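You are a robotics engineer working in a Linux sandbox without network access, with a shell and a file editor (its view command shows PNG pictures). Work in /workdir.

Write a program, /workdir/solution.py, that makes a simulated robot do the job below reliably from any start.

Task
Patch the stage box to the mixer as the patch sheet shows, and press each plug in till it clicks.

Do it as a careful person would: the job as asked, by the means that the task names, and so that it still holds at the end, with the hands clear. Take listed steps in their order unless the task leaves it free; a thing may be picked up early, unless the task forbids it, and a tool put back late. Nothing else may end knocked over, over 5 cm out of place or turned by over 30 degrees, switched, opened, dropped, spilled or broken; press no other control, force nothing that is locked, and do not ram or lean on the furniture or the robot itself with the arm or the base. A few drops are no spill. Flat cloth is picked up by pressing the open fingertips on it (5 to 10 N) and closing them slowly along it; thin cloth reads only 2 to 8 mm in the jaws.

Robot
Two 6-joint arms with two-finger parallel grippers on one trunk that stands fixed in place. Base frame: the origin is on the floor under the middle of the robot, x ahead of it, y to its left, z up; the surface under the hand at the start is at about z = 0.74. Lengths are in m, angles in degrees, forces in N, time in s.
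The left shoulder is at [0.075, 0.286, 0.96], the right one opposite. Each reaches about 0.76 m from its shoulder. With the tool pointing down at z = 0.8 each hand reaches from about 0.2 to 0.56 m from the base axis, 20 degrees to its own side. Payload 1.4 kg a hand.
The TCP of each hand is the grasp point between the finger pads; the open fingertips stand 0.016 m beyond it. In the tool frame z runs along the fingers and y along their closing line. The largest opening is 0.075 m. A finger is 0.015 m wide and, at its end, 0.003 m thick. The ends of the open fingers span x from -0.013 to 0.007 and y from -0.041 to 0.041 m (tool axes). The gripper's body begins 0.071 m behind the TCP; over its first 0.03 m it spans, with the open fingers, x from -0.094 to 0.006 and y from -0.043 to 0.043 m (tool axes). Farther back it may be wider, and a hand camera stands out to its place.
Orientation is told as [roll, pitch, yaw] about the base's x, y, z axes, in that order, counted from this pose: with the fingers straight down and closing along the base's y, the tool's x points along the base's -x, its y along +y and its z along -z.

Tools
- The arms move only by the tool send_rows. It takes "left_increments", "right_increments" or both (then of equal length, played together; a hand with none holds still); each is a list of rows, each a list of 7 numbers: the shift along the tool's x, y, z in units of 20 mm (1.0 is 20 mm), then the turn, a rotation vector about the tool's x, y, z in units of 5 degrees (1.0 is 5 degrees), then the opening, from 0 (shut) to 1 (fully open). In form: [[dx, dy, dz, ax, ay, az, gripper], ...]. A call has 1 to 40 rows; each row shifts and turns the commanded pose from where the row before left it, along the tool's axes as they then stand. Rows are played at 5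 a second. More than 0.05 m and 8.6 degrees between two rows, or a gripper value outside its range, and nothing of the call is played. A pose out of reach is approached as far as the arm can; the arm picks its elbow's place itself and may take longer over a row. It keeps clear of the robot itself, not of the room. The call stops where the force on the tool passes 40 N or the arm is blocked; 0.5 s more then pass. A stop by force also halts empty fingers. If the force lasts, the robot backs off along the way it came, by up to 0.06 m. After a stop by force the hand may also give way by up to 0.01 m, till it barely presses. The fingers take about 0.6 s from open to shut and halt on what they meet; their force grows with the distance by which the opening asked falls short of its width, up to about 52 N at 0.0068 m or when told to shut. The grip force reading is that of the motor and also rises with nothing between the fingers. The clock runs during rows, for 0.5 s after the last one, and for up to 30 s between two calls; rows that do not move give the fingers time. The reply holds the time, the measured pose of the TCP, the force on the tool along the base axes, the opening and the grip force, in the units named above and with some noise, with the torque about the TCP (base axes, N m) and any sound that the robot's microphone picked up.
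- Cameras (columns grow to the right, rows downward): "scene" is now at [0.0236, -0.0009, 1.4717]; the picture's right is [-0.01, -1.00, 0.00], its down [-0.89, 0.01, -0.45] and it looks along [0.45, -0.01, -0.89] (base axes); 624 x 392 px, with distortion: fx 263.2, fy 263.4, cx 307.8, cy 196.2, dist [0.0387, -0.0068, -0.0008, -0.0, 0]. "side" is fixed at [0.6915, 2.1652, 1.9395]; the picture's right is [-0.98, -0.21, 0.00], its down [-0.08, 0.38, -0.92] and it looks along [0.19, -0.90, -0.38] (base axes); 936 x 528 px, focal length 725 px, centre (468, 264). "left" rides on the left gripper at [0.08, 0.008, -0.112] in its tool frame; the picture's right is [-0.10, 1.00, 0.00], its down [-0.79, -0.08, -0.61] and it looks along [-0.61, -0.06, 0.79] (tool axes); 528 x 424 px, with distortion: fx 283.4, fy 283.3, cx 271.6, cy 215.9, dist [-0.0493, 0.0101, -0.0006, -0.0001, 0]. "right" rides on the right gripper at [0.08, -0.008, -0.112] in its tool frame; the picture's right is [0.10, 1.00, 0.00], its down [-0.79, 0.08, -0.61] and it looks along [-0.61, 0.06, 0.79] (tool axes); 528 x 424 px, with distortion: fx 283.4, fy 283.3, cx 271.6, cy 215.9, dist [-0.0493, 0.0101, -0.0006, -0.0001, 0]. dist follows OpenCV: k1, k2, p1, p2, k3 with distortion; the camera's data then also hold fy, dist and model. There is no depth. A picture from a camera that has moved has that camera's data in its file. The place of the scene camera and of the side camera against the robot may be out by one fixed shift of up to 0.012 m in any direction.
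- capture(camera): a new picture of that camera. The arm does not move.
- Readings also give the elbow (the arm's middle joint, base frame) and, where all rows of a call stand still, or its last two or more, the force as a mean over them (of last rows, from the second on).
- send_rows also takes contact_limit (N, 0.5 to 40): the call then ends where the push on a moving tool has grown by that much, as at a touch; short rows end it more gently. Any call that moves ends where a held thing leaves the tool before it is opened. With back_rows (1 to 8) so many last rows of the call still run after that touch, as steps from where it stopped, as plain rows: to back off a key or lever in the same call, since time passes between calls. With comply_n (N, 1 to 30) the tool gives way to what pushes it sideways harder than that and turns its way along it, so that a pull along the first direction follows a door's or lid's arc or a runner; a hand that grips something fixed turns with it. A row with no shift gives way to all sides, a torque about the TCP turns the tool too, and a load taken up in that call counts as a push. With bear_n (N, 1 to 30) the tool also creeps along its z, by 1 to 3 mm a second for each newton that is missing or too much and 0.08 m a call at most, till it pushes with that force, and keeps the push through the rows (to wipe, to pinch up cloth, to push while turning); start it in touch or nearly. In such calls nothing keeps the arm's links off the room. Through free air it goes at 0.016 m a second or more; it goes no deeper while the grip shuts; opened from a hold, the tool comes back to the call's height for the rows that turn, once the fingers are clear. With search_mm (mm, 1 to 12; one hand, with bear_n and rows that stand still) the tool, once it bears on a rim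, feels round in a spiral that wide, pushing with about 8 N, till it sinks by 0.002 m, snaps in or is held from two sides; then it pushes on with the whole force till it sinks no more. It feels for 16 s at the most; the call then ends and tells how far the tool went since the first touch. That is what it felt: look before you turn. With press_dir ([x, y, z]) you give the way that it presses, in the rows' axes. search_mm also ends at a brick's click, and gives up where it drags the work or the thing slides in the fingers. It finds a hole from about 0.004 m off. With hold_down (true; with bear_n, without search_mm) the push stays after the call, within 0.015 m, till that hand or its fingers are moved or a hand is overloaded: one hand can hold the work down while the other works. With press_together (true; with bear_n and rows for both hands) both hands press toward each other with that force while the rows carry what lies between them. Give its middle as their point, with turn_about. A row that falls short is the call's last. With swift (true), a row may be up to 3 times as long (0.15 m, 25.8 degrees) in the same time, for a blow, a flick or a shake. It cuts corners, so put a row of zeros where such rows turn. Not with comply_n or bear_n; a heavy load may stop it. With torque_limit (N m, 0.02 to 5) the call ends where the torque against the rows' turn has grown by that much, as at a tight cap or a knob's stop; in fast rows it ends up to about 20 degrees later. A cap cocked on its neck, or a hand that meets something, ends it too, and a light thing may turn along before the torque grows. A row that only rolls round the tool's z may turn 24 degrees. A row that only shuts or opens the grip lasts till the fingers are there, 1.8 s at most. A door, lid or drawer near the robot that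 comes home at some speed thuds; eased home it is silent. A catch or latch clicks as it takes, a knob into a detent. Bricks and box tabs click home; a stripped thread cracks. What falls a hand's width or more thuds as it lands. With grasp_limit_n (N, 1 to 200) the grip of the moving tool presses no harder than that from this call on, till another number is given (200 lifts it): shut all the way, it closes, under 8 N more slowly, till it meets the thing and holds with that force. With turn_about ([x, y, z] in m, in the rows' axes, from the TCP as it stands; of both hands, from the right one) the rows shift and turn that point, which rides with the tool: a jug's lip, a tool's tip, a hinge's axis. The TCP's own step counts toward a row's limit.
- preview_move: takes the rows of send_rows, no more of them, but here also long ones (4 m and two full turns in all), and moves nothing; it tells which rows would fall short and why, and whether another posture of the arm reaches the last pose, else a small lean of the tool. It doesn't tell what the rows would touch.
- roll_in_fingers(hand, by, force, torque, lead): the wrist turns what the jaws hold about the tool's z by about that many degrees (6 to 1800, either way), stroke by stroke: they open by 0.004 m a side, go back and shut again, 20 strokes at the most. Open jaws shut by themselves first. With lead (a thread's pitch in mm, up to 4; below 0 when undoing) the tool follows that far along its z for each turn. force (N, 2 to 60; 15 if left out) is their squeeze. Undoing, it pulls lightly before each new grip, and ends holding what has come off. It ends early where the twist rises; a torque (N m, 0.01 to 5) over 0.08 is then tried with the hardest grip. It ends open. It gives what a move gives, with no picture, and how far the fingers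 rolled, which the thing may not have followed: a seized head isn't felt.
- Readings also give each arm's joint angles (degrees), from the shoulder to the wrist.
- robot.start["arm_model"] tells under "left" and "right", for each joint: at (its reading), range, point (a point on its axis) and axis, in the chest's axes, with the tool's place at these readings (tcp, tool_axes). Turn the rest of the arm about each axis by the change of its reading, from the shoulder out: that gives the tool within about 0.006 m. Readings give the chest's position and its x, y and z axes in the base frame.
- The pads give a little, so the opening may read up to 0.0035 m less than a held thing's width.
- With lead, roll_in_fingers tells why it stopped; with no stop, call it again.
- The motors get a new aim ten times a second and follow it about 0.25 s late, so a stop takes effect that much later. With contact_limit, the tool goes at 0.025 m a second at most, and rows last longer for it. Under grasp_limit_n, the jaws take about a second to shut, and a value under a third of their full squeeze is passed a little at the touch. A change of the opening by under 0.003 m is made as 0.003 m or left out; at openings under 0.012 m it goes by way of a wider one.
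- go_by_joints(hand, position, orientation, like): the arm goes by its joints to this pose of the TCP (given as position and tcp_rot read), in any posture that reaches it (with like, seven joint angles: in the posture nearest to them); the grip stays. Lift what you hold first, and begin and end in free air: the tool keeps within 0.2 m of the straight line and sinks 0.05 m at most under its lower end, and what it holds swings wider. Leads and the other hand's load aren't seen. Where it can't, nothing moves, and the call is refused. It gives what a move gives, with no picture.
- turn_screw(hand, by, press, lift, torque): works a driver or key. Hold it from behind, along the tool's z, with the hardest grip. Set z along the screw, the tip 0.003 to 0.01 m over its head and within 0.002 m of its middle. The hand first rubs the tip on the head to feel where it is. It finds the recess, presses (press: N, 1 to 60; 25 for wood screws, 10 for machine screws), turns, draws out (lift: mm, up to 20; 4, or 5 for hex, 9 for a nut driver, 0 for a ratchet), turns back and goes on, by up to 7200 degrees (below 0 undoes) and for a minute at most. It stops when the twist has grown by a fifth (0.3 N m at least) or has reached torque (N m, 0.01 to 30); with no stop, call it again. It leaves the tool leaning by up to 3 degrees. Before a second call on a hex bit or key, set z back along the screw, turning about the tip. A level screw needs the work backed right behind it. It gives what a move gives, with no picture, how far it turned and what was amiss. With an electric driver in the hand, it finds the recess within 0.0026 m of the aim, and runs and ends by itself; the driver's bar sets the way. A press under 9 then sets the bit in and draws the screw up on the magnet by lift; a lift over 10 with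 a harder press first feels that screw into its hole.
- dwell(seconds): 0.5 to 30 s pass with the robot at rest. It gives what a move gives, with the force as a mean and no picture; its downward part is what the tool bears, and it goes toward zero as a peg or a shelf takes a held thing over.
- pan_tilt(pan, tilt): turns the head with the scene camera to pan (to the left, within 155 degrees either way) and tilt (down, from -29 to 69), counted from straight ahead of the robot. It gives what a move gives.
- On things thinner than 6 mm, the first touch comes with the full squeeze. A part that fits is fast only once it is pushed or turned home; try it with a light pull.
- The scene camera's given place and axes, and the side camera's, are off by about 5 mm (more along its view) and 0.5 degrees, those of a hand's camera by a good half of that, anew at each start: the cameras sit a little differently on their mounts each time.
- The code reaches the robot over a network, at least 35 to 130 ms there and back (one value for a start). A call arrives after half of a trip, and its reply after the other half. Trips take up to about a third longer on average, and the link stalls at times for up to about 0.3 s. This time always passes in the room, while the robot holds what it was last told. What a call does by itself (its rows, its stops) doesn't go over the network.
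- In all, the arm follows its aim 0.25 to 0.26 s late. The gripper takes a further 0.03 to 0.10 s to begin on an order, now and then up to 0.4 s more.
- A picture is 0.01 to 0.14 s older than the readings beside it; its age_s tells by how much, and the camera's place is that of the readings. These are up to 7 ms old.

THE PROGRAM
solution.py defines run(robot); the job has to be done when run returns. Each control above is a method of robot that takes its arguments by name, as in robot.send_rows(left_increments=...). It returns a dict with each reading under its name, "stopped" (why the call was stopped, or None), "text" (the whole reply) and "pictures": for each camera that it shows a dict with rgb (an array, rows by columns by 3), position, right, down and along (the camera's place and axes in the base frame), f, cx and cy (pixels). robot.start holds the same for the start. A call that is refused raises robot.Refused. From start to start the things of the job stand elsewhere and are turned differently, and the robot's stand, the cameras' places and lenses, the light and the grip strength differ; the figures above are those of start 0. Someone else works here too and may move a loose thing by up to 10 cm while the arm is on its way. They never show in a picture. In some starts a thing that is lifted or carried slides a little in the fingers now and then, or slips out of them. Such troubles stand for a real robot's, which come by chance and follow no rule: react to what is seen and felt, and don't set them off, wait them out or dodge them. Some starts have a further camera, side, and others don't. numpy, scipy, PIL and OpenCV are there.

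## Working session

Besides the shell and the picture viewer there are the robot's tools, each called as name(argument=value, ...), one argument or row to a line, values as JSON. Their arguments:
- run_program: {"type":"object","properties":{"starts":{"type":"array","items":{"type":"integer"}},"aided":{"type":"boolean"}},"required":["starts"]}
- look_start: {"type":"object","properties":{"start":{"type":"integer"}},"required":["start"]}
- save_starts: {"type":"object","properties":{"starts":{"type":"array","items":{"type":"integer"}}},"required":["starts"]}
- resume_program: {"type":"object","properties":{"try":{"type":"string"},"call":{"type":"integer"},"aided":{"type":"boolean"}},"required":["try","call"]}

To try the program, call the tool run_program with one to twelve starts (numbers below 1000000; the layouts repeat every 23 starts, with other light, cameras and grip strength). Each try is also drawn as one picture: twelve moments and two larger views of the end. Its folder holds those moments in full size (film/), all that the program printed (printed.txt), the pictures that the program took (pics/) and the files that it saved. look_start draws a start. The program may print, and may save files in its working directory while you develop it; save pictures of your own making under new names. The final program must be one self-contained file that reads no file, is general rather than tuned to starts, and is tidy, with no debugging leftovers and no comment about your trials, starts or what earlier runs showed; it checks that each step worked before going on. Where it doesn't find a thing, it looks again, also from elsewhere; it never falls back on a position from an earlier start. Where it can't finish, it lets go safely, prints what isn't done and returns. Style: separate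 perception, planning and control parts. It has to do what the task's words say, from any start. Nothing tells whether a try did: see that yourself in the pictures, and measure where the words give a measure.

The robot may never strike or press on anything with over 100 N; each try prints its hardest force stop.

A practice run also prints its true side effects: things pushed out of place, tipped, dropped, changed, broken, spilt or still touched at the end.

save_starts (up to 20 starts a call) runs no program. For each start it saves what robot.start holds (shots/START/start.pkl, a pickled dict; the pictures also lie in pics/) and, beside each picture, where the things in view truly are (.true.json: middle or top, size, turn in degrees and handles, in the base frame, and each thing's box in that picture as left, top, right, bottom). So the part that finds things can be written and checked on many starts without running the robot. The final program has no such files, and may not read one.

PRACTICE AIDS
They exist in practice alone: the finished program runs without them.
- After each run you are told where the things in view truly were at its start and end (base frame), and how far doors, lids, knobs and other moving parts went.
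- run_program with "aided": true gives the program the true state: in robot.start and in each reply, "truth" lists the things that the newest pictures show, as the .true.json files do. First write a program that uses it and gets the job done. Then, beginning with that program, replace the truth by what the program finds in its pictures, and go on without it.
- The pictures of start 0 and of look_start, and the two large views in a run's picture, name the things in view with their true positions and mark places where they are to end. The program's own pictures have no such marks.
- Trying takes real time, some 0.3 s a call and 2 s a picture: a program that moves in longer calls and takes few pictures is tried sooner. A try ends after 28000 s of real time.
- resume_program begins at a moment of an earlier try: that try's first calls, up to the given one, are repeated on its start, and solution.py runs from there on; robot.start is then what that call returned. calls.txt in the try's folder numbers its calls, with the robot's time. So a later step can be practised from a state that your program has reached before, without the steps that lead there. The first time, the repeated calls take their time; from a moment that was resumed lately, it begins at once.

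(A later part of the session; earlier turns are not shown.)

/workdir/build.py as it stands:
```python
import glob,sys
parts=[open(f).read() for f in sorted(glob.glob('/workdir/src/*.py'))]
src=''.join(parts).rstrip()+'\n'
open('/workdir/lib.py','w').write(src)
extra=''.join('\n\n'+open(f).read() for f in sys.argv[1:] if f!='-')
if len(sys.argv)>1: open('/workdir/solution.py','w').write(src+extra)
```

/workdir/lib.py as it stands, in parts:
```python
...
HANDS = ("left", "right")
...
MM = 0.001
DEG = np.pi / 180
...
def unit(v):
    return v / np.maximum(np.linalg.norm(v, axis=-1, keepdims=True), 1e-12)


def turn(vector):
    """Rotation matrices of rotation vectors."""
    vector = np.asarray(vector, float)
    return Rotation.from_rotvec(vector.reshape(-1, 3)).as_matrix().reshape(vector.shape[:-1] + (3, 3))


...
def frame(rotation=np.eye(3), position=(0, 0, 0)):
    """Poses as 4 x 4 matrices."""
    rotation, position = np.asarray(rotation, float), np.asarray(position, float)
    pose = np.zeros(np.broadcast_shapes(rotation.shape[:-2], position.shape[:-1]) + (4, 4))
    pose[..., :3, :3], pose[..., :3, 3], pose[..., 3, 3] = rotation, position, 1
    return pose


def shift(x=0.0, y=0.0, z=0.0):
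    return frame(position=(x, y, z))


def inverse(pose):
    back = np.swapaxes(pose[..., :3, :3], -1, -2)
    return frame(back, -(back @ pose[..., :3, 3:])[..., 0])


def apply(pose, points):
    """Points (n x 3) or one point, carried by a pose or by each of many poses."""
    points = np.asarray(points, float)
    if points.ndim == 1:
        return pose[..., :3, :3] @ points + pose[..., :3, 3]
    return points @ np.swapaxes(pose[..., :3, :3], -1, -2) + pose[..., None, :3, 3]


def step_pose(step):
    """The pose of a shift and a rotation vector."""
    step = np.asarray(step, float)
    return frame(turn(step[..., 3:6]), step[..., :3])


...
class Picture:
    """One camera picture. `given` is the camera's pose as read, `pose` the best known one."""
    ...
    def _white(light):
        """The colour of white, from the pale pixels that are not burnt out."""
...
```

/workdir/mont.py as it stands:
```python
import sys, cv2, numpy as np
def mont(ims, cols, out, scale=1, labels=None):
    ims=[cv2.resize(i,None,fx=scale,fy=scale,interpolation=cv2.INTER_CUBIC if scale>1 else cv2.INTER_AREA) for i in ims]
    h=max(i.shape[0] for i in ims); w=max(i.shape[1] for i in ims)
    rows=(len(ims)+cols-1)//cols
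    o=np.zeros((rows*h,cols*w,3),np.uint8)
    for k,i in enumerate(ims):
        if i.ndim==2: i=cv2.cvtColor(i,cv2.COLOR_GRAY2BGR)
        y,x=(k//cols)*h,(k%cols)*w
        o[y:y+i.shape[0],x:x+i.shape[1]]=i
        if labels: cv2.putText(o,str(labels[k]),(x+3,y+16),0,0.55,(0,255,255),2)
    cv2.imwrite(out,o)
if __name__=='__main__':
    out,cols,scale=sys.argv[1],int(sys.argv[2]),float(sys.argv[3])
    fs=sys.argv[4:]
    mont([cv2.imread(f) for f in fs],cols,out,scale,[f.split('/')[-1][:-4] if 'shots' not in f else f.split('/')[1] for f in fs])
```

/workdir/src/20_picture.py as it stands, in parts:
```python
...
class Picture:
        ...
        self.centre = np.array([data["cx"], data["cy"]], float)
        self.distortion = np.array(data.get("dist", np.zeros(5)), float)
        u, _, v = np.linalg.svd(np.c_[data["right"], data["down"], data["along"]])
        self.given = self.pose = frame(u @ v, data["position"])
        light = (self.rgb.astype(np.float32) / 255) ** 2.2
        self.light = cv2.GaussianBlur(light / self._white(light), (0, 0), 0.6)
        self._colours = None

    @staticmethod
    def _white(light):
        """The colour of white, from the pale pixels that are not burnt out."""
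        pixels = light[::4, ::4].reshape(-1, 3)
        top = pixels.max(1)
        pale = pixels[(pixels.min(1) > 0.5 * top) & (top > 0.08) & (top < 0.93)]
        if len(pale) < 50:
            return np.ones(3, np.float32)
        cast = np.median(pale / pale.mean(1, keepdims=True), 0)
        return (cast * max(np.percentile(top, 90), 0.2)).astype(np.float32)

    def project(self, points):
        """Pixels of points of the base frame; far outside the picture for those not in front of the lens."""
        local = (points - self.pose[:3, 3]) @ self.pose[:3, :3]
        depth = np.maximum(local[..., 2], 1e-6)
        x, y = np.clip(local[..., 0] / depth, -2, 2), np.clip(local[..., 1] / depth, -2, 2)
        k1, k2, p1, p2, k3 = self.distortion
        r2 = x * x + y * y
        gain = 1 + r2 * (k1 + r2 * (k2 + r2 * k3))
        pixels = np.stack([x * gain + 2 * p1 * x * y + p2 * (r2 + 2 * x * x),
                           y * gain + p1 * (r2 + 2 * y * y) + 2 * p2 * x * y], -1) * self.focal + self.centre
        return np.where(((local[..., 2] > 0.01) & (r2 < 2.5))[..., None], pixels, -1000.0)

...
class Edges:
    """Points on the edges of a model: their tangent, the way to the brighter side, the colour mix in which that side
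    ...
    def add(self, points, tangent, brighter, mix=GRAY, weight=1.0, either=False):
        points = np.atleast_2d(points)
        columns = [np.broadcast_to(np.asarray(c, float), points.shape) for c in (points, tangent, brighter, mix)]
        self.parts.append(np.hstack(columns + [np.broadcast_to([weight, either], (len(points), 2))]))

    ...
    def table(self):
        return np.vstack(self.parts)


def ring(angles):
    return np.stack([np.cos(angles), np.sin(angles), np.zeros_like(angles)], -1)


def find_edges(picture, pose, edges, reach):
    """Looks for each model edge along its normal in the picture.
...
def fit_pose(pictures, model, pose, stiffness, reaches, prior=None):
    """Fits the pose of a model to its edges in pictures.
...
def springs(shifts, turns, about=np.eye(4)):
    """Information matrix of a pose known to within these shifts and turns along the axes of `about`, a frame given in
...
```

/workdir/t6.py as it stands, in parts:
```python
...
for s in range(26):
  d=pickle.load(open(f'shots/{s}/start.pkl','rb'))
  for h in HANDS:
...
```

View /workdir/v/a.png

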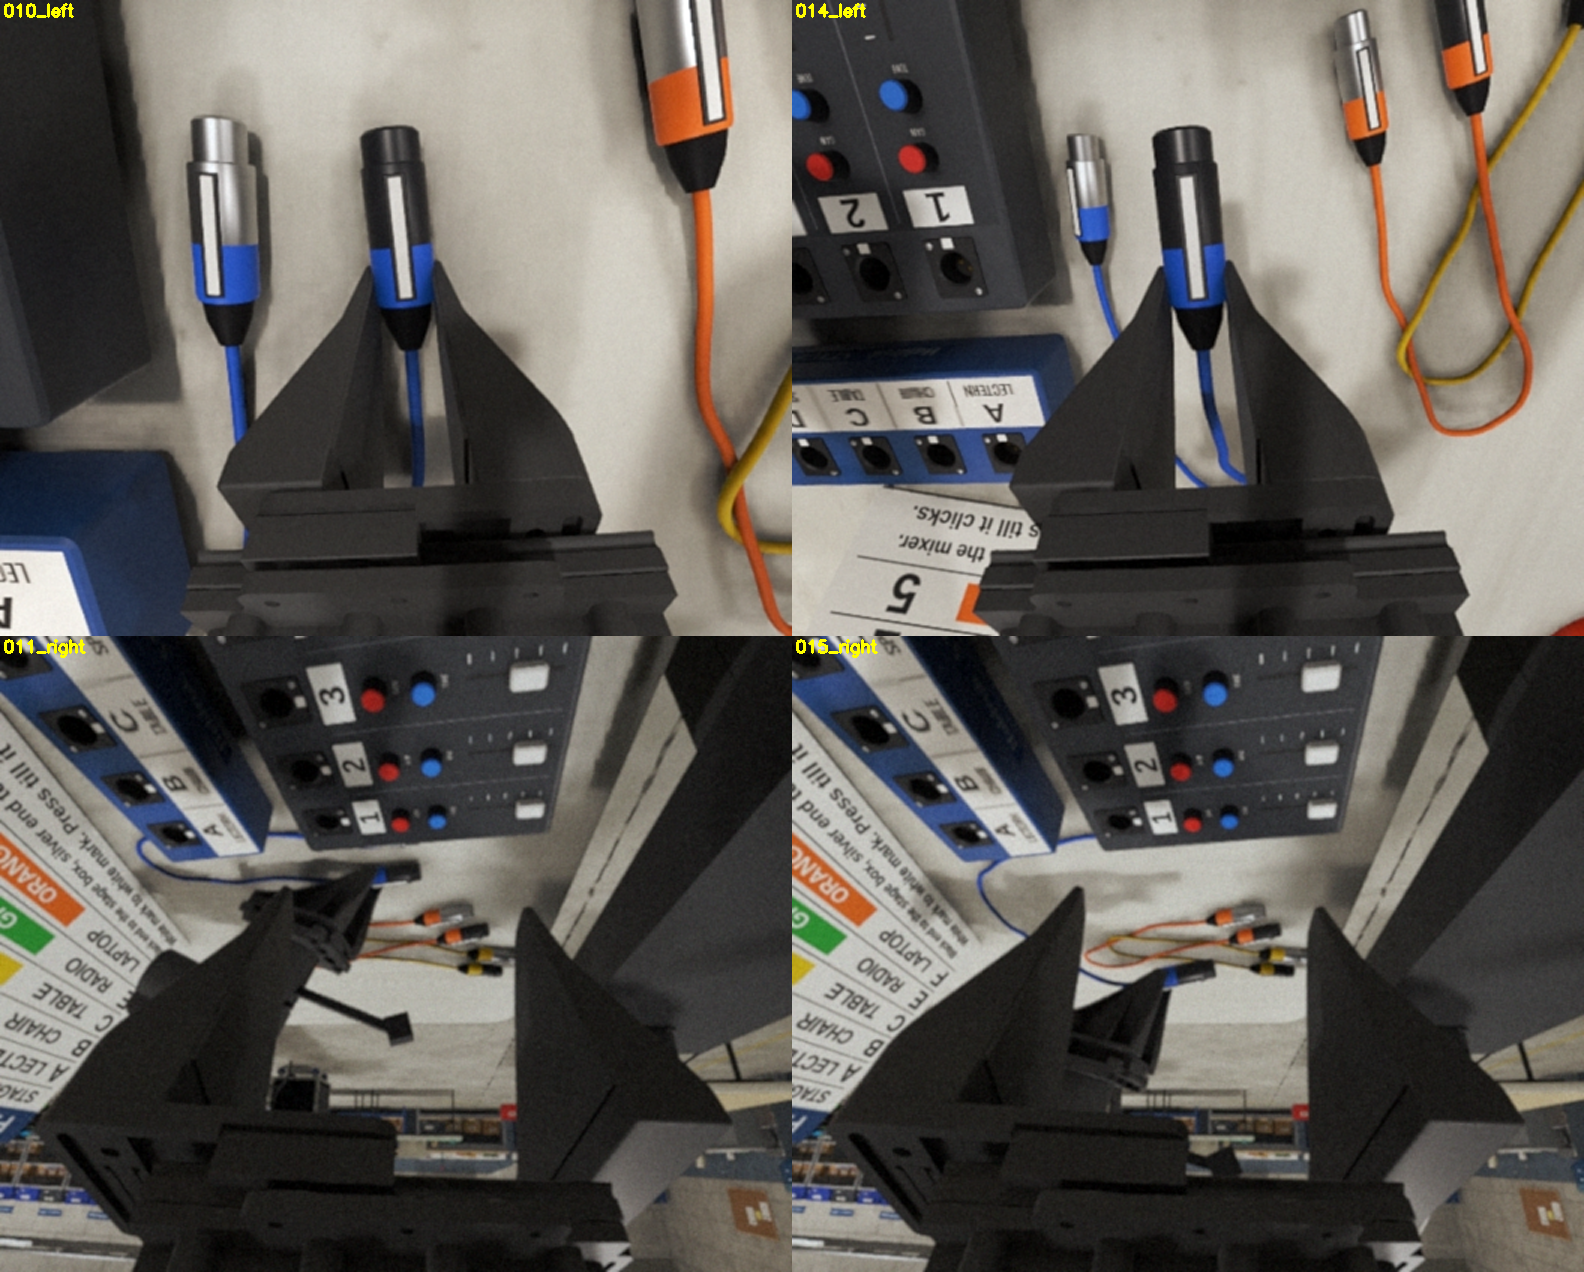

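```bash
cd /workdir; cat runs/007_start9/solution.py | tail -40; cat > t7.py <<'E'
from dev.util import *
L=pickle.load(open('runs/007_start9/log.pkl','rb'))
ims=[r['pictures'][c]['rgb'][...,::-1] for t,c,r in L if t=='plug']
print(len(ims), L[0][2].keys())
mont(ims[::2][:12],4,'v/a.png',0.9)
E
python3 t7.py
```

```text
    a=r-0.074*np.cos(th)-0.02; h=d[...,2]+0.074*np.sin(th)
    l1,l2=0.264,np.hypot(0.245,0.06); off=np.arctan2(0.06,0.245)
    D=np.hypot(a,h); ce=(l1**2+l2**2-D**2)/(2*l1*l2)
    e=np.arccos(np.clip(ce,-1,1)); cs=np.clip((l1**2+D**2-l2**2)/(2*l1*D),-1,1)
    q2=np.pi/2-np.arctan2(h,a)-np.arccos(cs)
    q3=np.pi-e+off
    q4=th-q2-(q3-np.pi/2)
    q=np.stack([-s*az,q2,q3,q4,np.pi/2+s*w,-s*roll],-1)
    m=np.degrees(np.minimum(q-LO,HI-q).min(-1))
    m=np.minimum(m,(l1+l2-D)*1000)
    return np.degrees(q),m
def run(robot):
    A={'left':Arm(robot,'left'),'right':Arm(robot,'right')}
    TT=truth(robot.start); c=np.array(TT['six channel mixer']['centre'])
    rng=np.random.default_rng(2)
    def shot(h,tag):
        cap(robot,h,tag);LOG[-1][2]['reading']={k:v for k,v in last[0].items() if k!='pictures'}
    last=[None]
    for h,s,col in (('right',-1,'green'),('left',1,'blue')):
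        a=A[h]; o=A['left' if h=='right' else 'right']
        o.go([0.25,-0.42*s,1.0],rpy([0,-10,0]))
        pc=np.array(TT[col+' male plug']['centre'])/2+np.array(TT[col+' female plug']['centre'])/2
        n=0
        while n<14:
            tgt=pc+[0.02,-0.03*s,0]
            R=rpy([rng.uniform(-25,25),rng.uniform(-30,35),-s*rng.uniform(-10,70)])
            d=R@np.array([-0.4,0,0.92])
            cam=tgt-d*rng.uniform(0.15,0.24)
            p=cam-R@np.array([0.08,0.008*s,-0.112])
            if p[2]<0.825 or cam[2]<0.86 or (p+R@[-0.094,0,-0.07])[2]<0.83 or p[0]>c[0]+0.17 or ik(h,p,R)[1]<8: continue
            last[0]=a.go(p,R,g=0.0 if n%2 else 1.0);shot(h,'plug')
            n+=1
        a.go(a.p+[0,0,0.08])
    L,R=A['left'],A['right']
    R.go([0.36,-0.06,1.0],rpy([0,-15,75]),g=0.0)
    for rp in ([0,0,0],[0,0,-45],[0,0,-90],[0,0,45],[0,-30,-90],[0,-30,0],[0,0,75]):
        last[0]=L.go([0.36,0.12,0.87],rpy(rp),g=0.25);shot('right','hand');shot('scene','hand')
    R.go([0.36,-0.12,0.95],rpy([0,-45,90]),g=0.5);L.go([0.36,0.10,0.95],rpy([0,-45,-90]),g=0.25)
    r=robot.preview_move(right_increments=[[float(x) for x in R.R.T@np.array([0,0.01,0])/0.02]+[0,0,0,0.5]]*22);print(r['text'])
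    dump()
28 dict_keys(['stopped', 'text', 'taken', 'truth', 'pictures', 'reading'])
```

View /workdir/v/a.png

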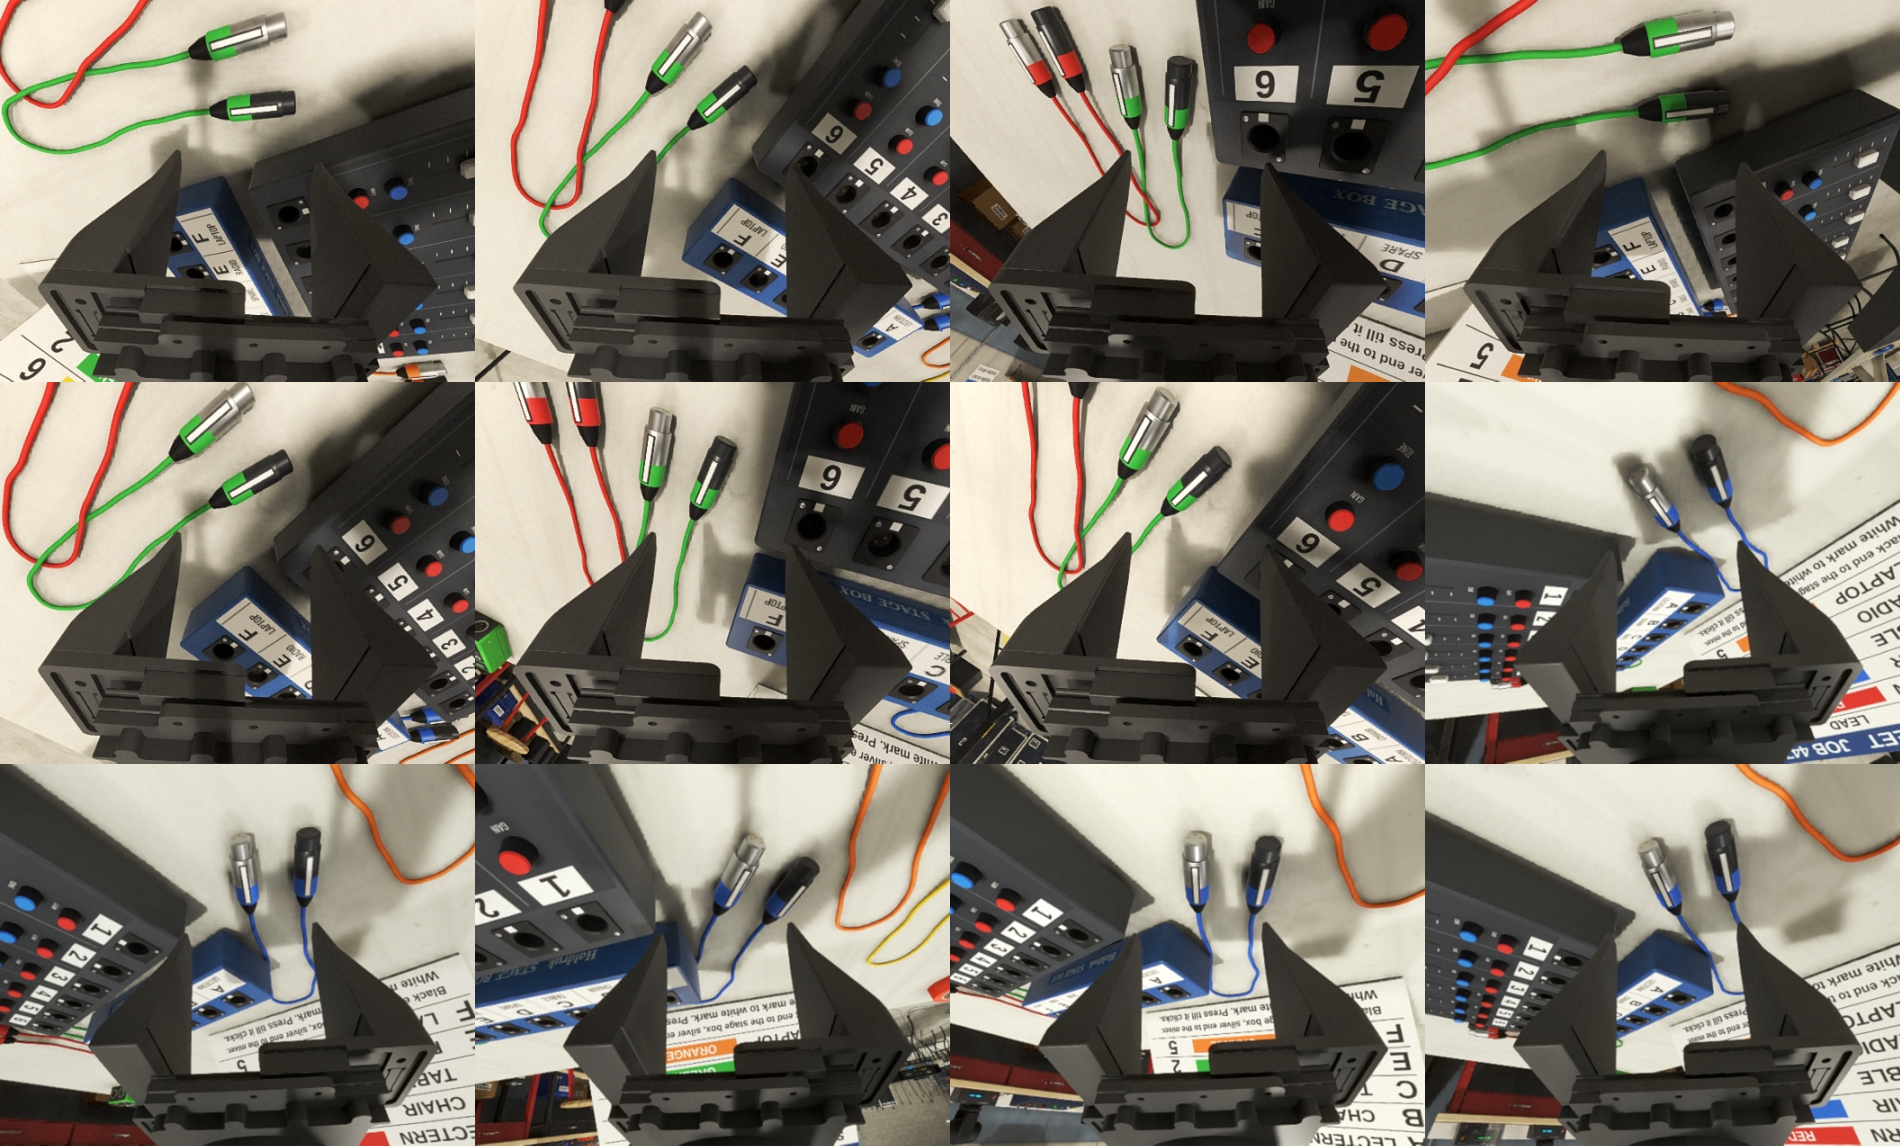

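```bash
cd /workdir; cat > t7.py <<'E'
from dev.util import *
L=pickle.load(open('runs/007_start9/log.pkl','rb'))
ims=[r['pictures'][c]['rgb'][...,::-1] for t,c,r in L if t=='plug']
a=ims[6][0:150,190:370];b=ims[10][10:170,160:310];c=cv2.imread('runs/005_start0/pics/010_left.png')[70:240,110:310];d=cv2.imread('runs/005_start0/pics/010_left.png')[0:140,400:520]
mont([a,b,c,d],2,'v/a.png',4.5)
print(L[0][2]['truth'])
E
python3 t7.py
```

```text
[{'name': 'red lead', 'centre': [0.556, -0.413, 0.745], 'corners': [[0.646, -0.421, 0.742], [0.634, -0.374, 0.744], [0.443, -0.408, 0.75], [0.451, -0.454, 0.75]], 'top_z': 0.75}, {'name': 'red female plug', 'centre': [0.412, -0.411, 0.75], 'size': [0.019, 0.019, 0.068], 'yaw': 79.0, 'tilt': 90, 'foot_top_z': [0.74, 0.759]}, {'name': 'red male plug', 'centre': [0.418, -0.46, 0.75], 'size': [0.019, 0.019, 0.071], 'yaw': 96.0, 'tilt': 90, 'foot_top_z': [0.74, 0.759]}, {'name': 'blue lead', 'centre': [0.608, 0.044, 0.744], 'corners': [[0.698, 0.024, 0.742], [0.522, 0.112, 0.75], [0.495, 0.07, 0.75], [0.676, -0.017, 0.742]], 'top_z': 0.75}, {'name': 'blue female plug', 'centre': [0.494, 0.129, 0.75], 'size': [0.019, 0.019, 0.068], 'yaw': -175.0, 'tilt': 90, 'foot_top_z': [0.74, 0.759]}, {'name': 'blue male plug', 'centre': [0.467, 0.087, 0.75], 'size': [0.019, 0.019, 0.071], 'yaw': 169.0, 'tilt': 90, 'foot_top_z': [0.74, 0.759]}, {'name': 'yellow lead', 'centre': [0.598, 0.305, 0.744], 'corners': [[0.685, 0.319, 0.742], [0.493, 0.348, 0.75], [0.485, 0.298, 0.75], [0.677, 0.265, 0.742]], 'top_z': 0.75}, {'name': 'yellow female plug', 'centre': [0.461, 0.353, 0.75], 'size': [0.019, 0.019, 0.068], 'yaw': 63.0, 'tilt': 90, 'foot_top_z': [0.74, 0.759]}, {'name': 'yellow male plug', 'centre': [0.452, 0.304, 0.75], 'size': [0.019, 0.019, 0.071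], 'yaw': -91.0, 'tilt': 90, 'foot_top_z': [0.74, 0.759]}, {'name': 'green lead', 'centre': [0.587, -0.351, 0.745], 'corners': [[0.683, -0.35, 0.745], [0.481, -0.311, 0.75], [0.476, -0.355, 0.75], [0.677, -0.383, 0.748]], 'top_z': 0.75}, {'name': 'green female plug', 'centre': [0.45, -0.303, 0.75], 'size': [0.019, 0.019, 0.068], 'yaw': -105.0, 'tilt': 90, 'foot_top_z': [0.74, 0.759]}, {'name': 'green male plug', 'centre': [0.443, -0.351, 0.75], 'size': [0.019, 0.019, 0.071], 'yaw': -94.0, 'tilt': 90, 'foot_top_z': [0.74, 0.759]}, {'name': 'orange lead', 'centre': [0.486, 0.215, 0.744], 'corners': [[0.573, 0.199, 0.742], [0.57, 0.25, 0.742], [0.373, 0.224, 0.75], [0.38, 0.175, 0.75]], 'top_z': 0.75}, {'name': 'orange female plug', 'centre': [0.341, 0.22, 0.75], 'size': [0.019, 0.019, 0.068], 'yaw': 80.0, 'tilt': 90, 'foot_top_z': [0.74, 0.759]}, {'name': 'orange male plug', 'centre': [0.347, 0.17, 0.75], 'size': [0.019, 0.019, 0.071], 'yaw': -74.0, 'tilt': 90, 'foot_top_z': [0.74, 0.759]}, {'name': 'six channel mixer', 'centre': [0.374, -0.116, 0.77], 'size': [0.284, 0.18, 0.061], 'yaw': -88.0, 'tilt': 0, 'foot_top_z': [0.74, 0.801]}]
```

View /workdir/v/a.png

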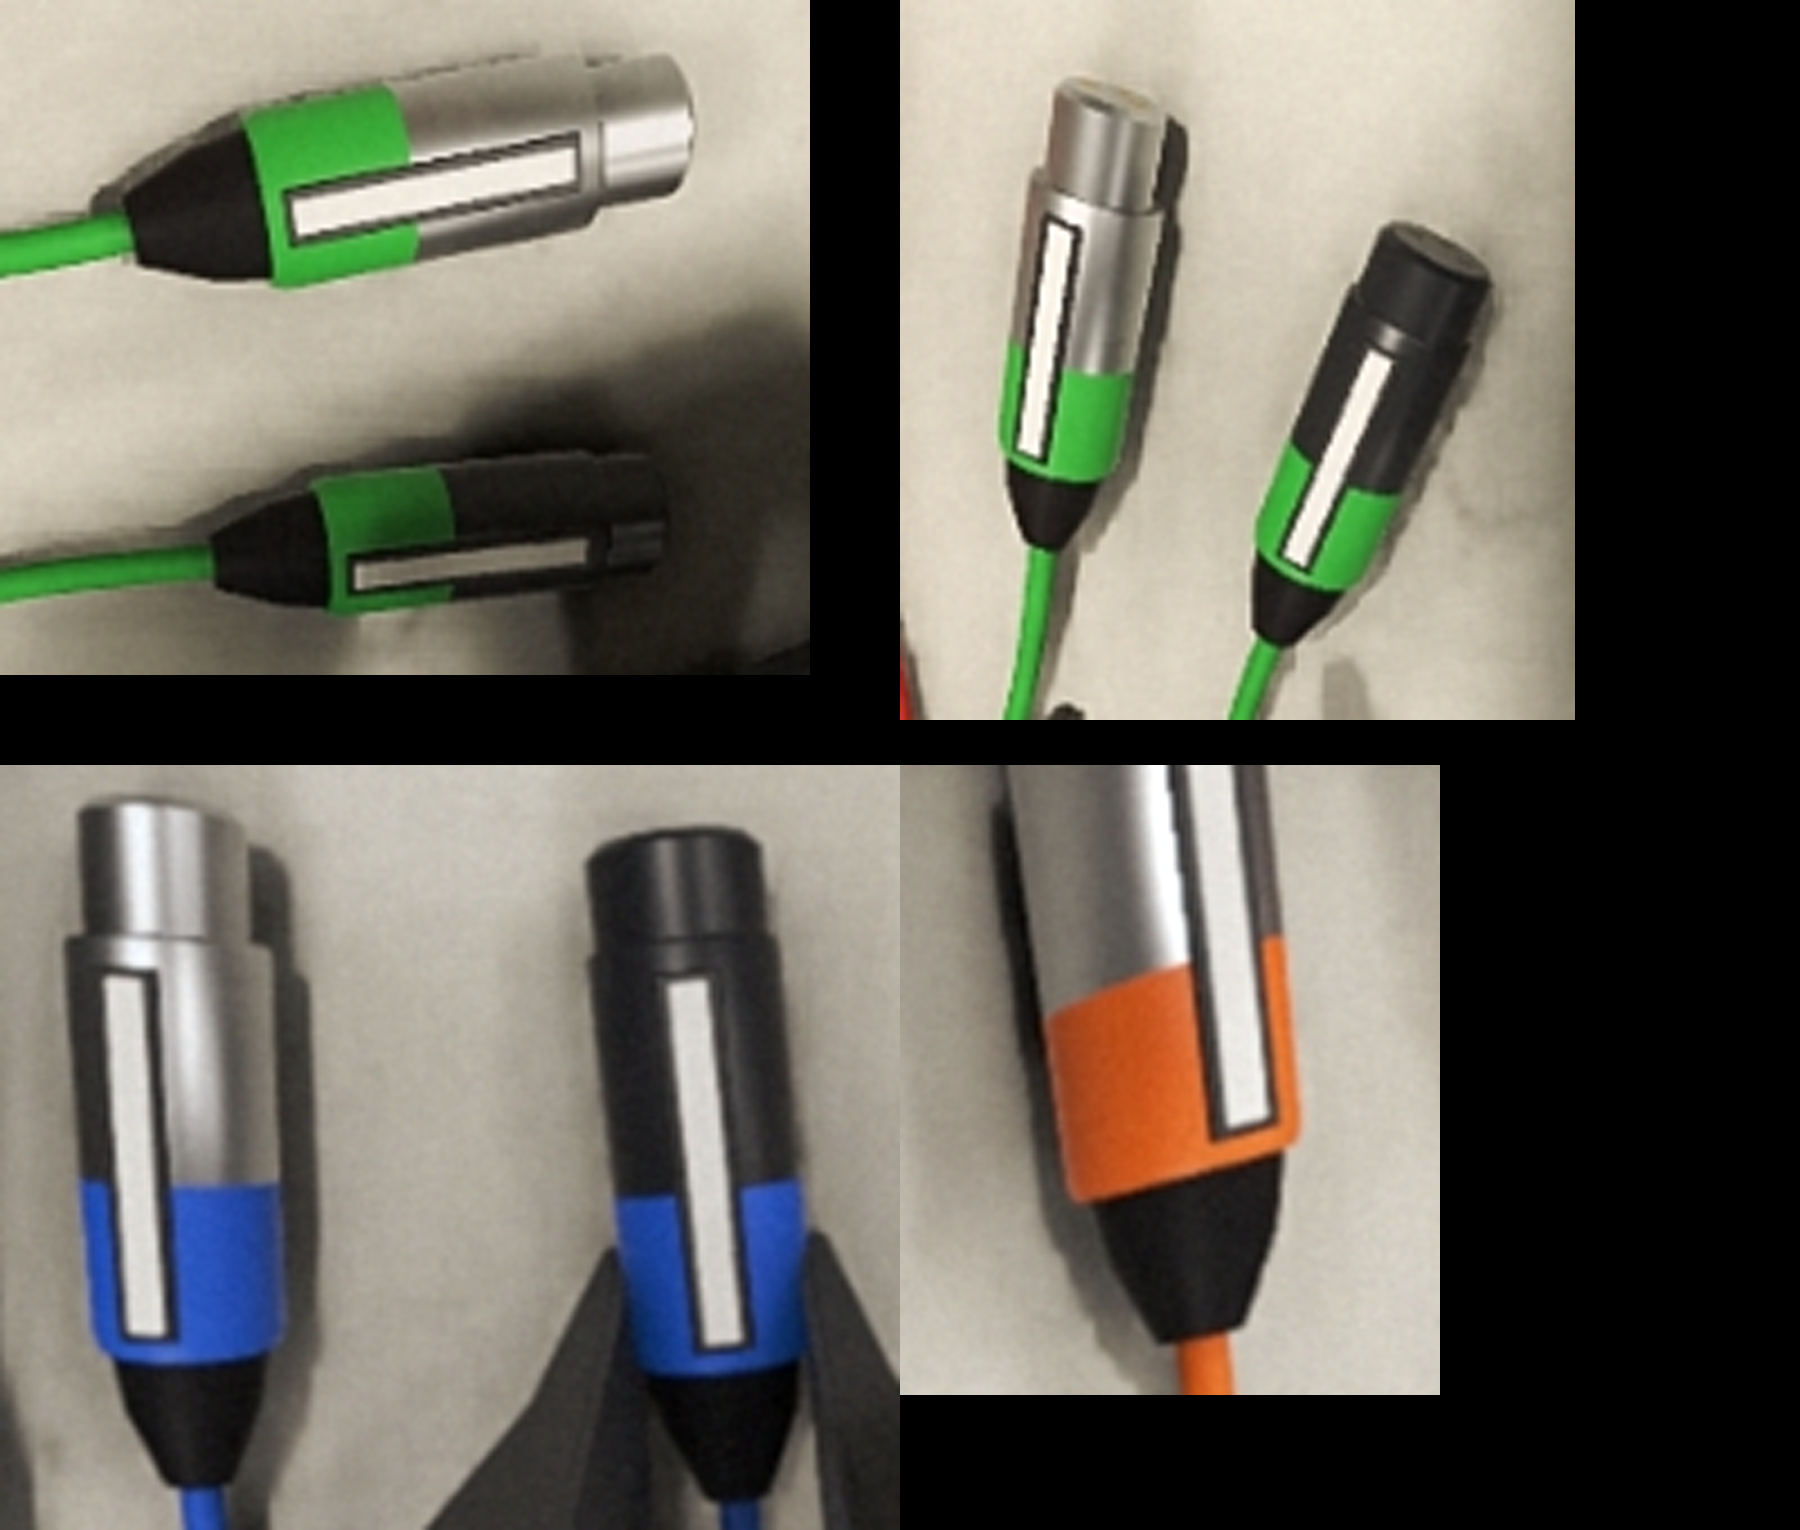

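```bash
cd /workdir; cat > t8.py <<'E'
from lib import *
import pickle
from mont import mont
np.set_printoptions(precision=3,suppress=True,linewidth=200)
L=[(c,r) for t,c,r in pickle.load(open('runs/007_start9/log.pkl','rb')) if t=='plug']
# band colours in the start pictures / close views
import glob,json
out={}
for s in range(26):
    d=pickle.load(open(f'shots/{s}/start.pkl','rb'))
    for h in HANDS:
        p=Picture(d['pictures'][h]);l=p.light
        top=l.max(2);sat=1-l.min(2)/np.maximum(top,1e-4)
        m=(sat>0.75)&(top>0.08)
        t=l**(1/2.2)
        hsv=cv2.cvtColor(t.astype(np.float32),cv2.COLOR_RGB2HSV)
        m=cv2.erode(m.astype(np.uint8),np.ones((3,3)))>0
        out[s,h]=hsv[m]
im=np.zeros((52*12,720*2,3),np.uint8)
for k,(key,v) in enumerate(out.items()):
    hist=np.bincount((v[:,0]*4).astype(int),minlength=1441)[:1440]
    hist=np.roll(hist,120)
    im[k*12:k*12+10]=np.clip(np.log1p(hist)*60,0,255)[None,:,None]
for a in range(0,360,10): 
    cv2.line(im,((a*4+120)%1440,0),((a*4+120)%1440,8),(0,0,255));cv2.putText(im,str(a),((a*4+120)%1440,20),0,0.35,(0,255,255))
cv2.imwrite('v/a.png',im)
E
python3 t8.py
```

```text
(no output)
```

View /workdir/v/a.png

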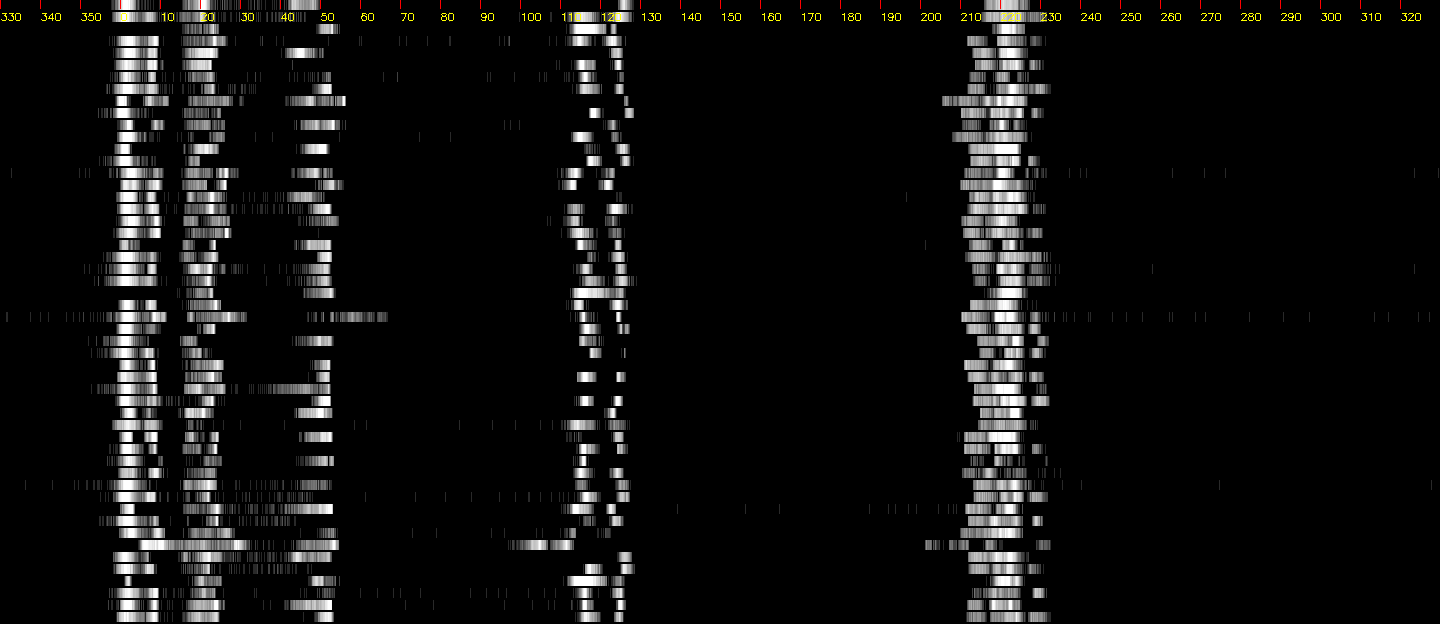

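```bash
cd /workdir; cat > t8.py <<'E'
from lib import *
import pickle
from mont import mont
ims=[]
for s,h in ((22,'right'),(13,'left'),(4,'left'),(16,'left')):
    d=pickle.load(open(f'shots/{s}/start.pkl','rb'));p=Picture(d['pictures'][h])
    ims+=[p.rgb[...,::-1],(np.clip(p.light,0,1)**(1/2.2)*255).astype(np.uint8)[...,::-1]]
    print(p._white((p.rgb/255.)**2.2))
mont(ims,4,'v/a.png',0.8)
E
python3 t8.py
```

```text
[1.2760571  0.8492089  0.87634754]
[1.1425228  1.0004479  0.85218143]
[0.9852183  1.0115879  0.99978685]
[0.7964888 0.7986502 0.7280216]
```

View /workdir/v/a.png

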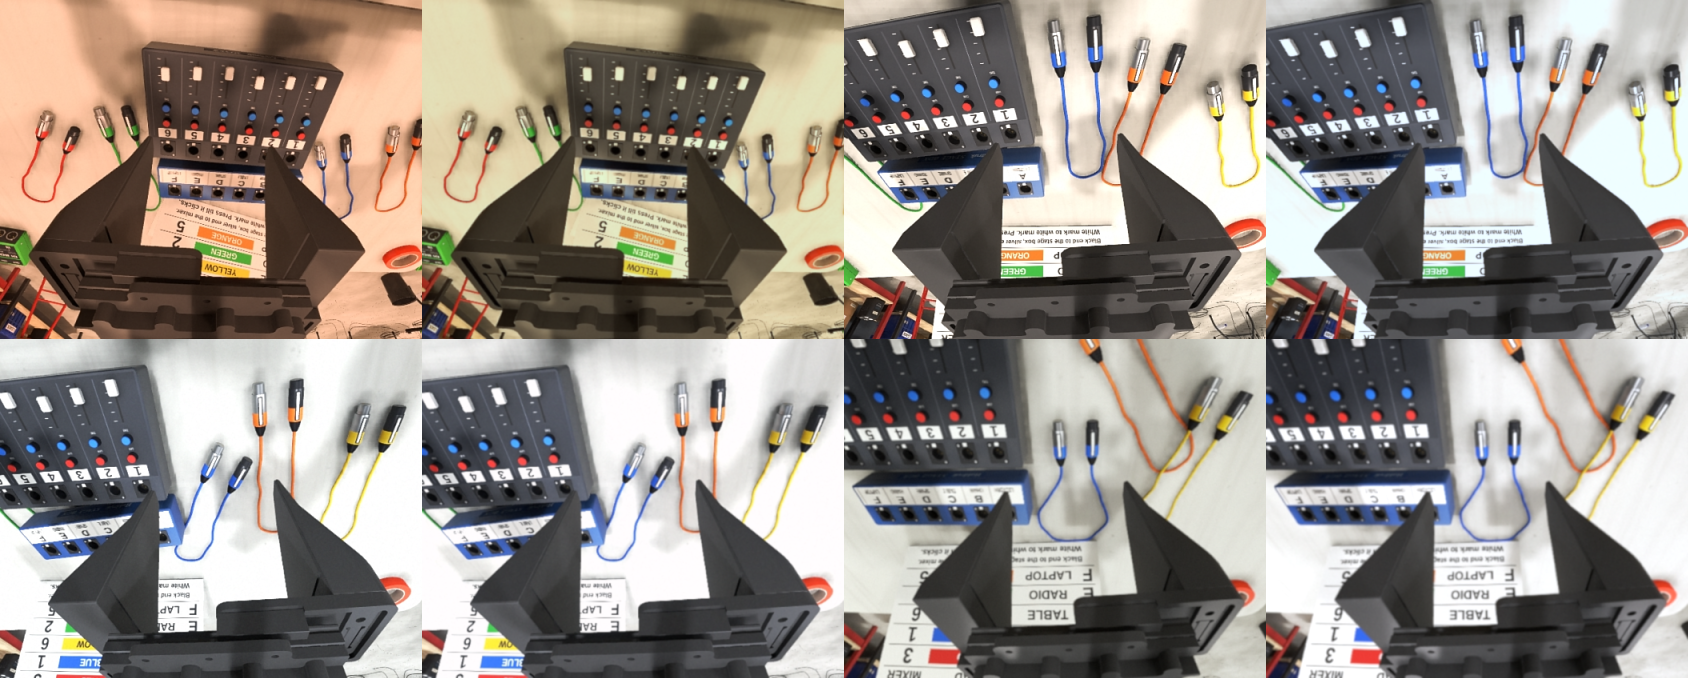

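```bash
cd /workdir; python3 - <<'E'
s=open('src/20_picture.py').read()
a=s.index('    @staticmethod\n    def _white');b=s.index('    def project')
s=s[:a]+'''    @staticmethod
    def _white(light):
        """The colour of white. Most of any view is grey or white, so the median hue of what is not burnt out tells it."""
        pixels = light[::4, ::4].reshape(-1, 3)
        top = pixels.max(1)
        usable = pixels[(top > 0.02) & (top < 0.93)]
        if len(usable) < 50:
            return np.ones(3, np.float32)
        cast = np.median(usable / usable.mean(1, keepdims=True), 0)
        return (cast * max(np.percentile(top / cast.max(), 90), 0.2)).astype(np.float32)

'''+s[b:]
open('src/20_picture.py','w').write(s)
E
python3 build.py; cat > t9.py <<'E'
from lib import *
import pickle
from mont import mont
from scipy.optimize import least_squares
np.set_printoptions(precision=3,suppress=True,linewidth=200)
G0={'female':dict(L=68,nose=11,nr=8.5,br=9.3,b0=36,b1=55,r=9.5,c0=8.2,c1=3.8,s0=14.5,s1=52,sw=2,sr=10.2,rr=0.7),
    'male':dict(L=71,nose=14,nr=8.2,br=9.3,b0=39,b1=58,r=9.5,c0=8.2,c1=3.8,s0=17.5,s1=55,sw=2,sr=10.2,rr=0.7)}
MIX={'green':(-1,2,-1),'blue':(-.8,-.8,1.6)}
def edges(g,kind,col,eye):
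    g={k:v*MM for k,v in g.items()};E=Edges();az=np.arctan2(eye[1],eye[0]);d=np.hypot(*eye[:2]);mix=MIX[col]
    def limb(z0,z1,r0,r1,n,sign,**k):
        s=(r0-r1)/(z1-z0);a=np.arccos(np.clip((r0-s*(eye[2]-z0))/d,-1,1))
        for side in(-1,1):
            o=ring(np.array(az+side*a));t=((np.arange(n)+.5)/n*0.8+.1)[:,None];A=r0*o+z0*Z;B=r1*o+z1*Z
            E.add(A+t*(B-A),unit(B-A),sign*o,**k)
    def arc(z,r,angs,way,**k):
        o=ring(angs);E.add(r*o+z*Z,np.cross(Z,o),way*Z,**k)
    ei=kind=='male'
    limb(0,g['nose'],g['nr'],g['nr'],4,1,either=ei);limb(g['nose'],g['b0'],g['br'],g['br'],8,1,either=ei)
    limb(g['b0'],g['b1'],g['r'],g['r'],7,-1,mix=mix);limb(g['b1'],g['L'],g['c0'],g['c1'],4,1)
    an=az+np.linspace(-1.1,1.1,11)
    arc(g['b0'],g['r'],an[np.cos(an)>-0.87],1,mix=mix);arc(g['b1'],g['r']-g['rr'],an[np.cos(an)>-0.87],-1,mix=mix)
    arc(0,g['nr']-0.5*MM,an+(np.pi if eye[2]<0 else 0),-1,either=ei)
    arc(g['L'],g['c1'],az+np.array([-.3,0,.3]),1,mix=mix)
    c=np.array([-g['sr'],0,0])
    for sd in(-1,1):
        t=np.linspace(.05,.95,16)[:,None];E.add(c+sd*g['sw']*Y+(g['s0']+t*(g['s1']-g['s0']))*Z,Z,-sd*Y)
    for z,w in((g['s0'],1),(g['s1'],-1)): E.add(c+z*Z+np.array([-.3,0,.3])[:,None]*g['sw']*Y,Y,w*Z)
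    return E.table()
L=[(c,r) for t,c,r in pickle.load(open('runs/007_start9/log.pkl','rb')) if t=='plug']
TT={t['name']:np.array(t['centre']) for c,r in L for t in r['truth']}
items=[];ims=[]
for c,r in L:
    p=Picture(r['pictures'][c]);col='green' if c=='right' else 'blue'
    im=cv2.resize(p.rgb[...,::-1],None,fx=3,fy=3,interpolation=cv2.INTER_CUBIC);cs=[]
    for kind in G0:
        g=G0[kind];m=lambda p,T:edges(g,kind,col,apply(inverse(T),p.pose[:3,3]))
        C=[]
        for dx in np.arange(-18,19,6)*MM:
          for dy in np.arange(-18,19,6)*MM:
            for yaw in ((-15,0,15) if col=='green' else (-45,-30,-15)):
                T=frame(turn(yaw*DEG*Z)@turn(Y*np.pi/2),TT[f'{col} {kind} plug']+[dx,dy,0])@shift(z=-g['L']/2*MM)
                e=m(p,T);n,f,w=find_edges(p,T,e,5);k=(e[:,9]!=e[:,11])|(e[:,9]!=e[:,10])
                C.append((w[k].sum()*2+w.sum(),T))
        C.sort(key=lambda x:-x[0])
        F=[fit_pose([p],m,T,springs(0.02,[.1,.3,.5]),(10,7,5,3,2,2)) for _,T in C[:10]]
        f=max(F,key=lambda f:f.count);print(c,kind,round(f.share,2),f.count,end=' | ')
        if f.share>0.7 and f.count>80: items.append([p,kind,col,f.pose])
        px=p.project(apply(f.pose,m(p,f.pose)[:,:3]));cs.append(px.mean(0))
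        for q in px: cv2.circle(im,tuple(int(x) for x in q*3+1),1,(0,0,255),-1)
    print();c0=np.clip((np.mean(cs,0)*3).astype(int),300,[528*3-300,424*3-300]);ims.append(im[c0[1]-300:c0[1]+300,c0[0]-300:c0[0]+300])
mont(ims[::2][:12],4,'v/a.png',0.8)
for kind in G0:
    g=dict(G0[kind]);keys=[k for k in g if k not in('L','nose')];I=[i for i in items if i[1]==kind]
    for it in range(5):
        S=[]
        for p,_,col,T in I:
            eye=apply(inverse(T),p.pose[:3,3]);e=edges(g,kind,col,eye);n,f,w=find_edges(p,T,e,3 if it<2 else 2)
            S.append((eye,n,p.project(apply(T,e[:,:3]))+f[:,None]*n,w,e[:,13]==0))
        def one(j,x,h):
            p,_,col,T=I[j];eye,n,q,w,sg=S[j]
            e=edges(h,kind,col,eye);return (((p.project(apply(T@step_pose(x[:6]),e[:,:3]))-q)*n).sum(1)-x[6]*sg)*w
        def res(x):
            h=dict(g);h.update(zip(keys,x[:len(keys)]));y=x[len(keys):].reshape(-1,7)
            return np.concatenate([one(j,y[j],h) for j in range(len(I))]+[(y[:,6]-.15)*2,(x[:len(keys)]-[G0[kind][k] for k in keys])*.3])
        x0=np.r_[[g[k] for k in keys],np.zeros(7*len(I))]
        sp=np.zeros((len(res(x0)),len(x0)),bool);sp[:,:len(keys)]=1;o=0
        for j in range(len(I)):
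            n=len(S[j][3]);sp[o:o+n,len(keys)+7*j:len(keys)+7*j+7]=1;o+=n
        sp[o:]=0
        for j in range(len(I)): sp[o+j,len(keys)+7*j+6]=1
        sp[o+len(I):,:len(keys)]=1
        r=least_squares(res,x0,loss='cauchy',f_scale=.5,x_scale='jac',jac_sparsity=sp,max_nfev=12)
        g.update(zip(keys,r.x));y=r.x[len(keys):].reshape(-1,7)
        for j in range(len(I)): I[j][3]=I[j][3]@step_pose(y[j,:6])
    print(kind,len(I),{k:round(float(v),2) for k,v in g.items()},np.median(np.abs(r.fun)),y[:,6].round(2))
E
time python3 t9.py
```

```text
right female 0.75 83.0 | right male 0.73 80.0 | 
right female 0.69 77.0 | right male 0.82 90.0 | 
right female 0.8 90.0 | right male 0.83 93.0 | 
right female 0.81 89.0 | right male 0.69 77.0 | 
right female 0.77 86.0 | right male 0.79 89.0 | 
right female 0.81 89.0 | right male 0.83 93.0 | 
right female 0.74 81.0 | right male 0.75 82.0 | 
right female 0.79 87.0 | right male 0.72 81.0 | 
right female 0.74 83.0 | right male 0.84 87.0 | 
right female 0.73 80.0 | right male 0.71 80.0 | 
right female 0.85 93.0 | right male 0.79 88.0 | 
right female 0.76 84.0 | right male 0.82 90.0 | 
right female 0.75 83.0 | right male 0.77 79.0 | 
right female 0.79 89.0 | right male 0.72 80.0 | 
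left female 0.72 79.0 | left male 0.74 83.0 | 
left female 0.78 86.0 | left male 0.73 82.0 | 
left female 0.76 84.0 | left male 0.7 78.0 | 
left female 0.73 82.0 | left male 0.79 87.0 | 
left female 0.72 79.0 | left male 0.77 85.0 | 
left female 0.75 83.0 | left male 0.74 81.0 | 
left female 0.73 80.0 | left male 0.66 73.0 | 
left female 0.74 83.0 | left male 0.77 85.0 | 
left female 0.74 81.0 | left male 0.73 82.0 | 
left female 0.78 86.0 | left male 0.79 87.0 | 
left female 0.74 81.0 | left male 0.82 92.0 | 
left female 0.74 81.0 | left male 0.75 82.0 | 
left female 0.71 80.0 | left male 0.75 84.0 | 
left female 0.73 80.0 | left male 0.73 82.0 | 
female 21 {'L': 68.0, 'nose': 11.0, 'nr': 8.92, 'br': 9.8, 'b0': 34.96, 'b1': 53.16, 'r': 10.0, 'c0': 8.96, 'c1': 4.1, 's0': 15.03, 's1': 51.73, 'sw': 1.72, 'sr': 10.24, 'rr': 2.49} 0.16725847562264445 [ 0.04 -0.03  0.13  0.11 -0.   -0.01  0.05  0.02  0.06 -0.01  0.12  0.02  0.17 -0.02  0.05  0.11  0.14  0.06  0.08  0.13 -0.02]
male 21 {'L': 71.0, 'nose': 14.0, 'nr': 7.83, 'br': 9.49, 'b0': 38.97, 'b1': 56.7, 'r': 10.07, 'c0': 8.88, 'c1': 4.16, 's0': 17.79, 's1': 54.64, 'sw': 1.83, 'sr': 10.27, 'rr': 0.43} 0.1939755806811273 [ 0.02 -0.04  0.21 -0.14 -0.37 -0.13 -0.01  0.04 -0.04  0.24  0.23 -0.02  0.18  0.03  0.13  0.2   0.03  0.13  0.25  0.3   0.12]
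real	1m0.013s
user	0m59.982s
sys	0m0.336s
```

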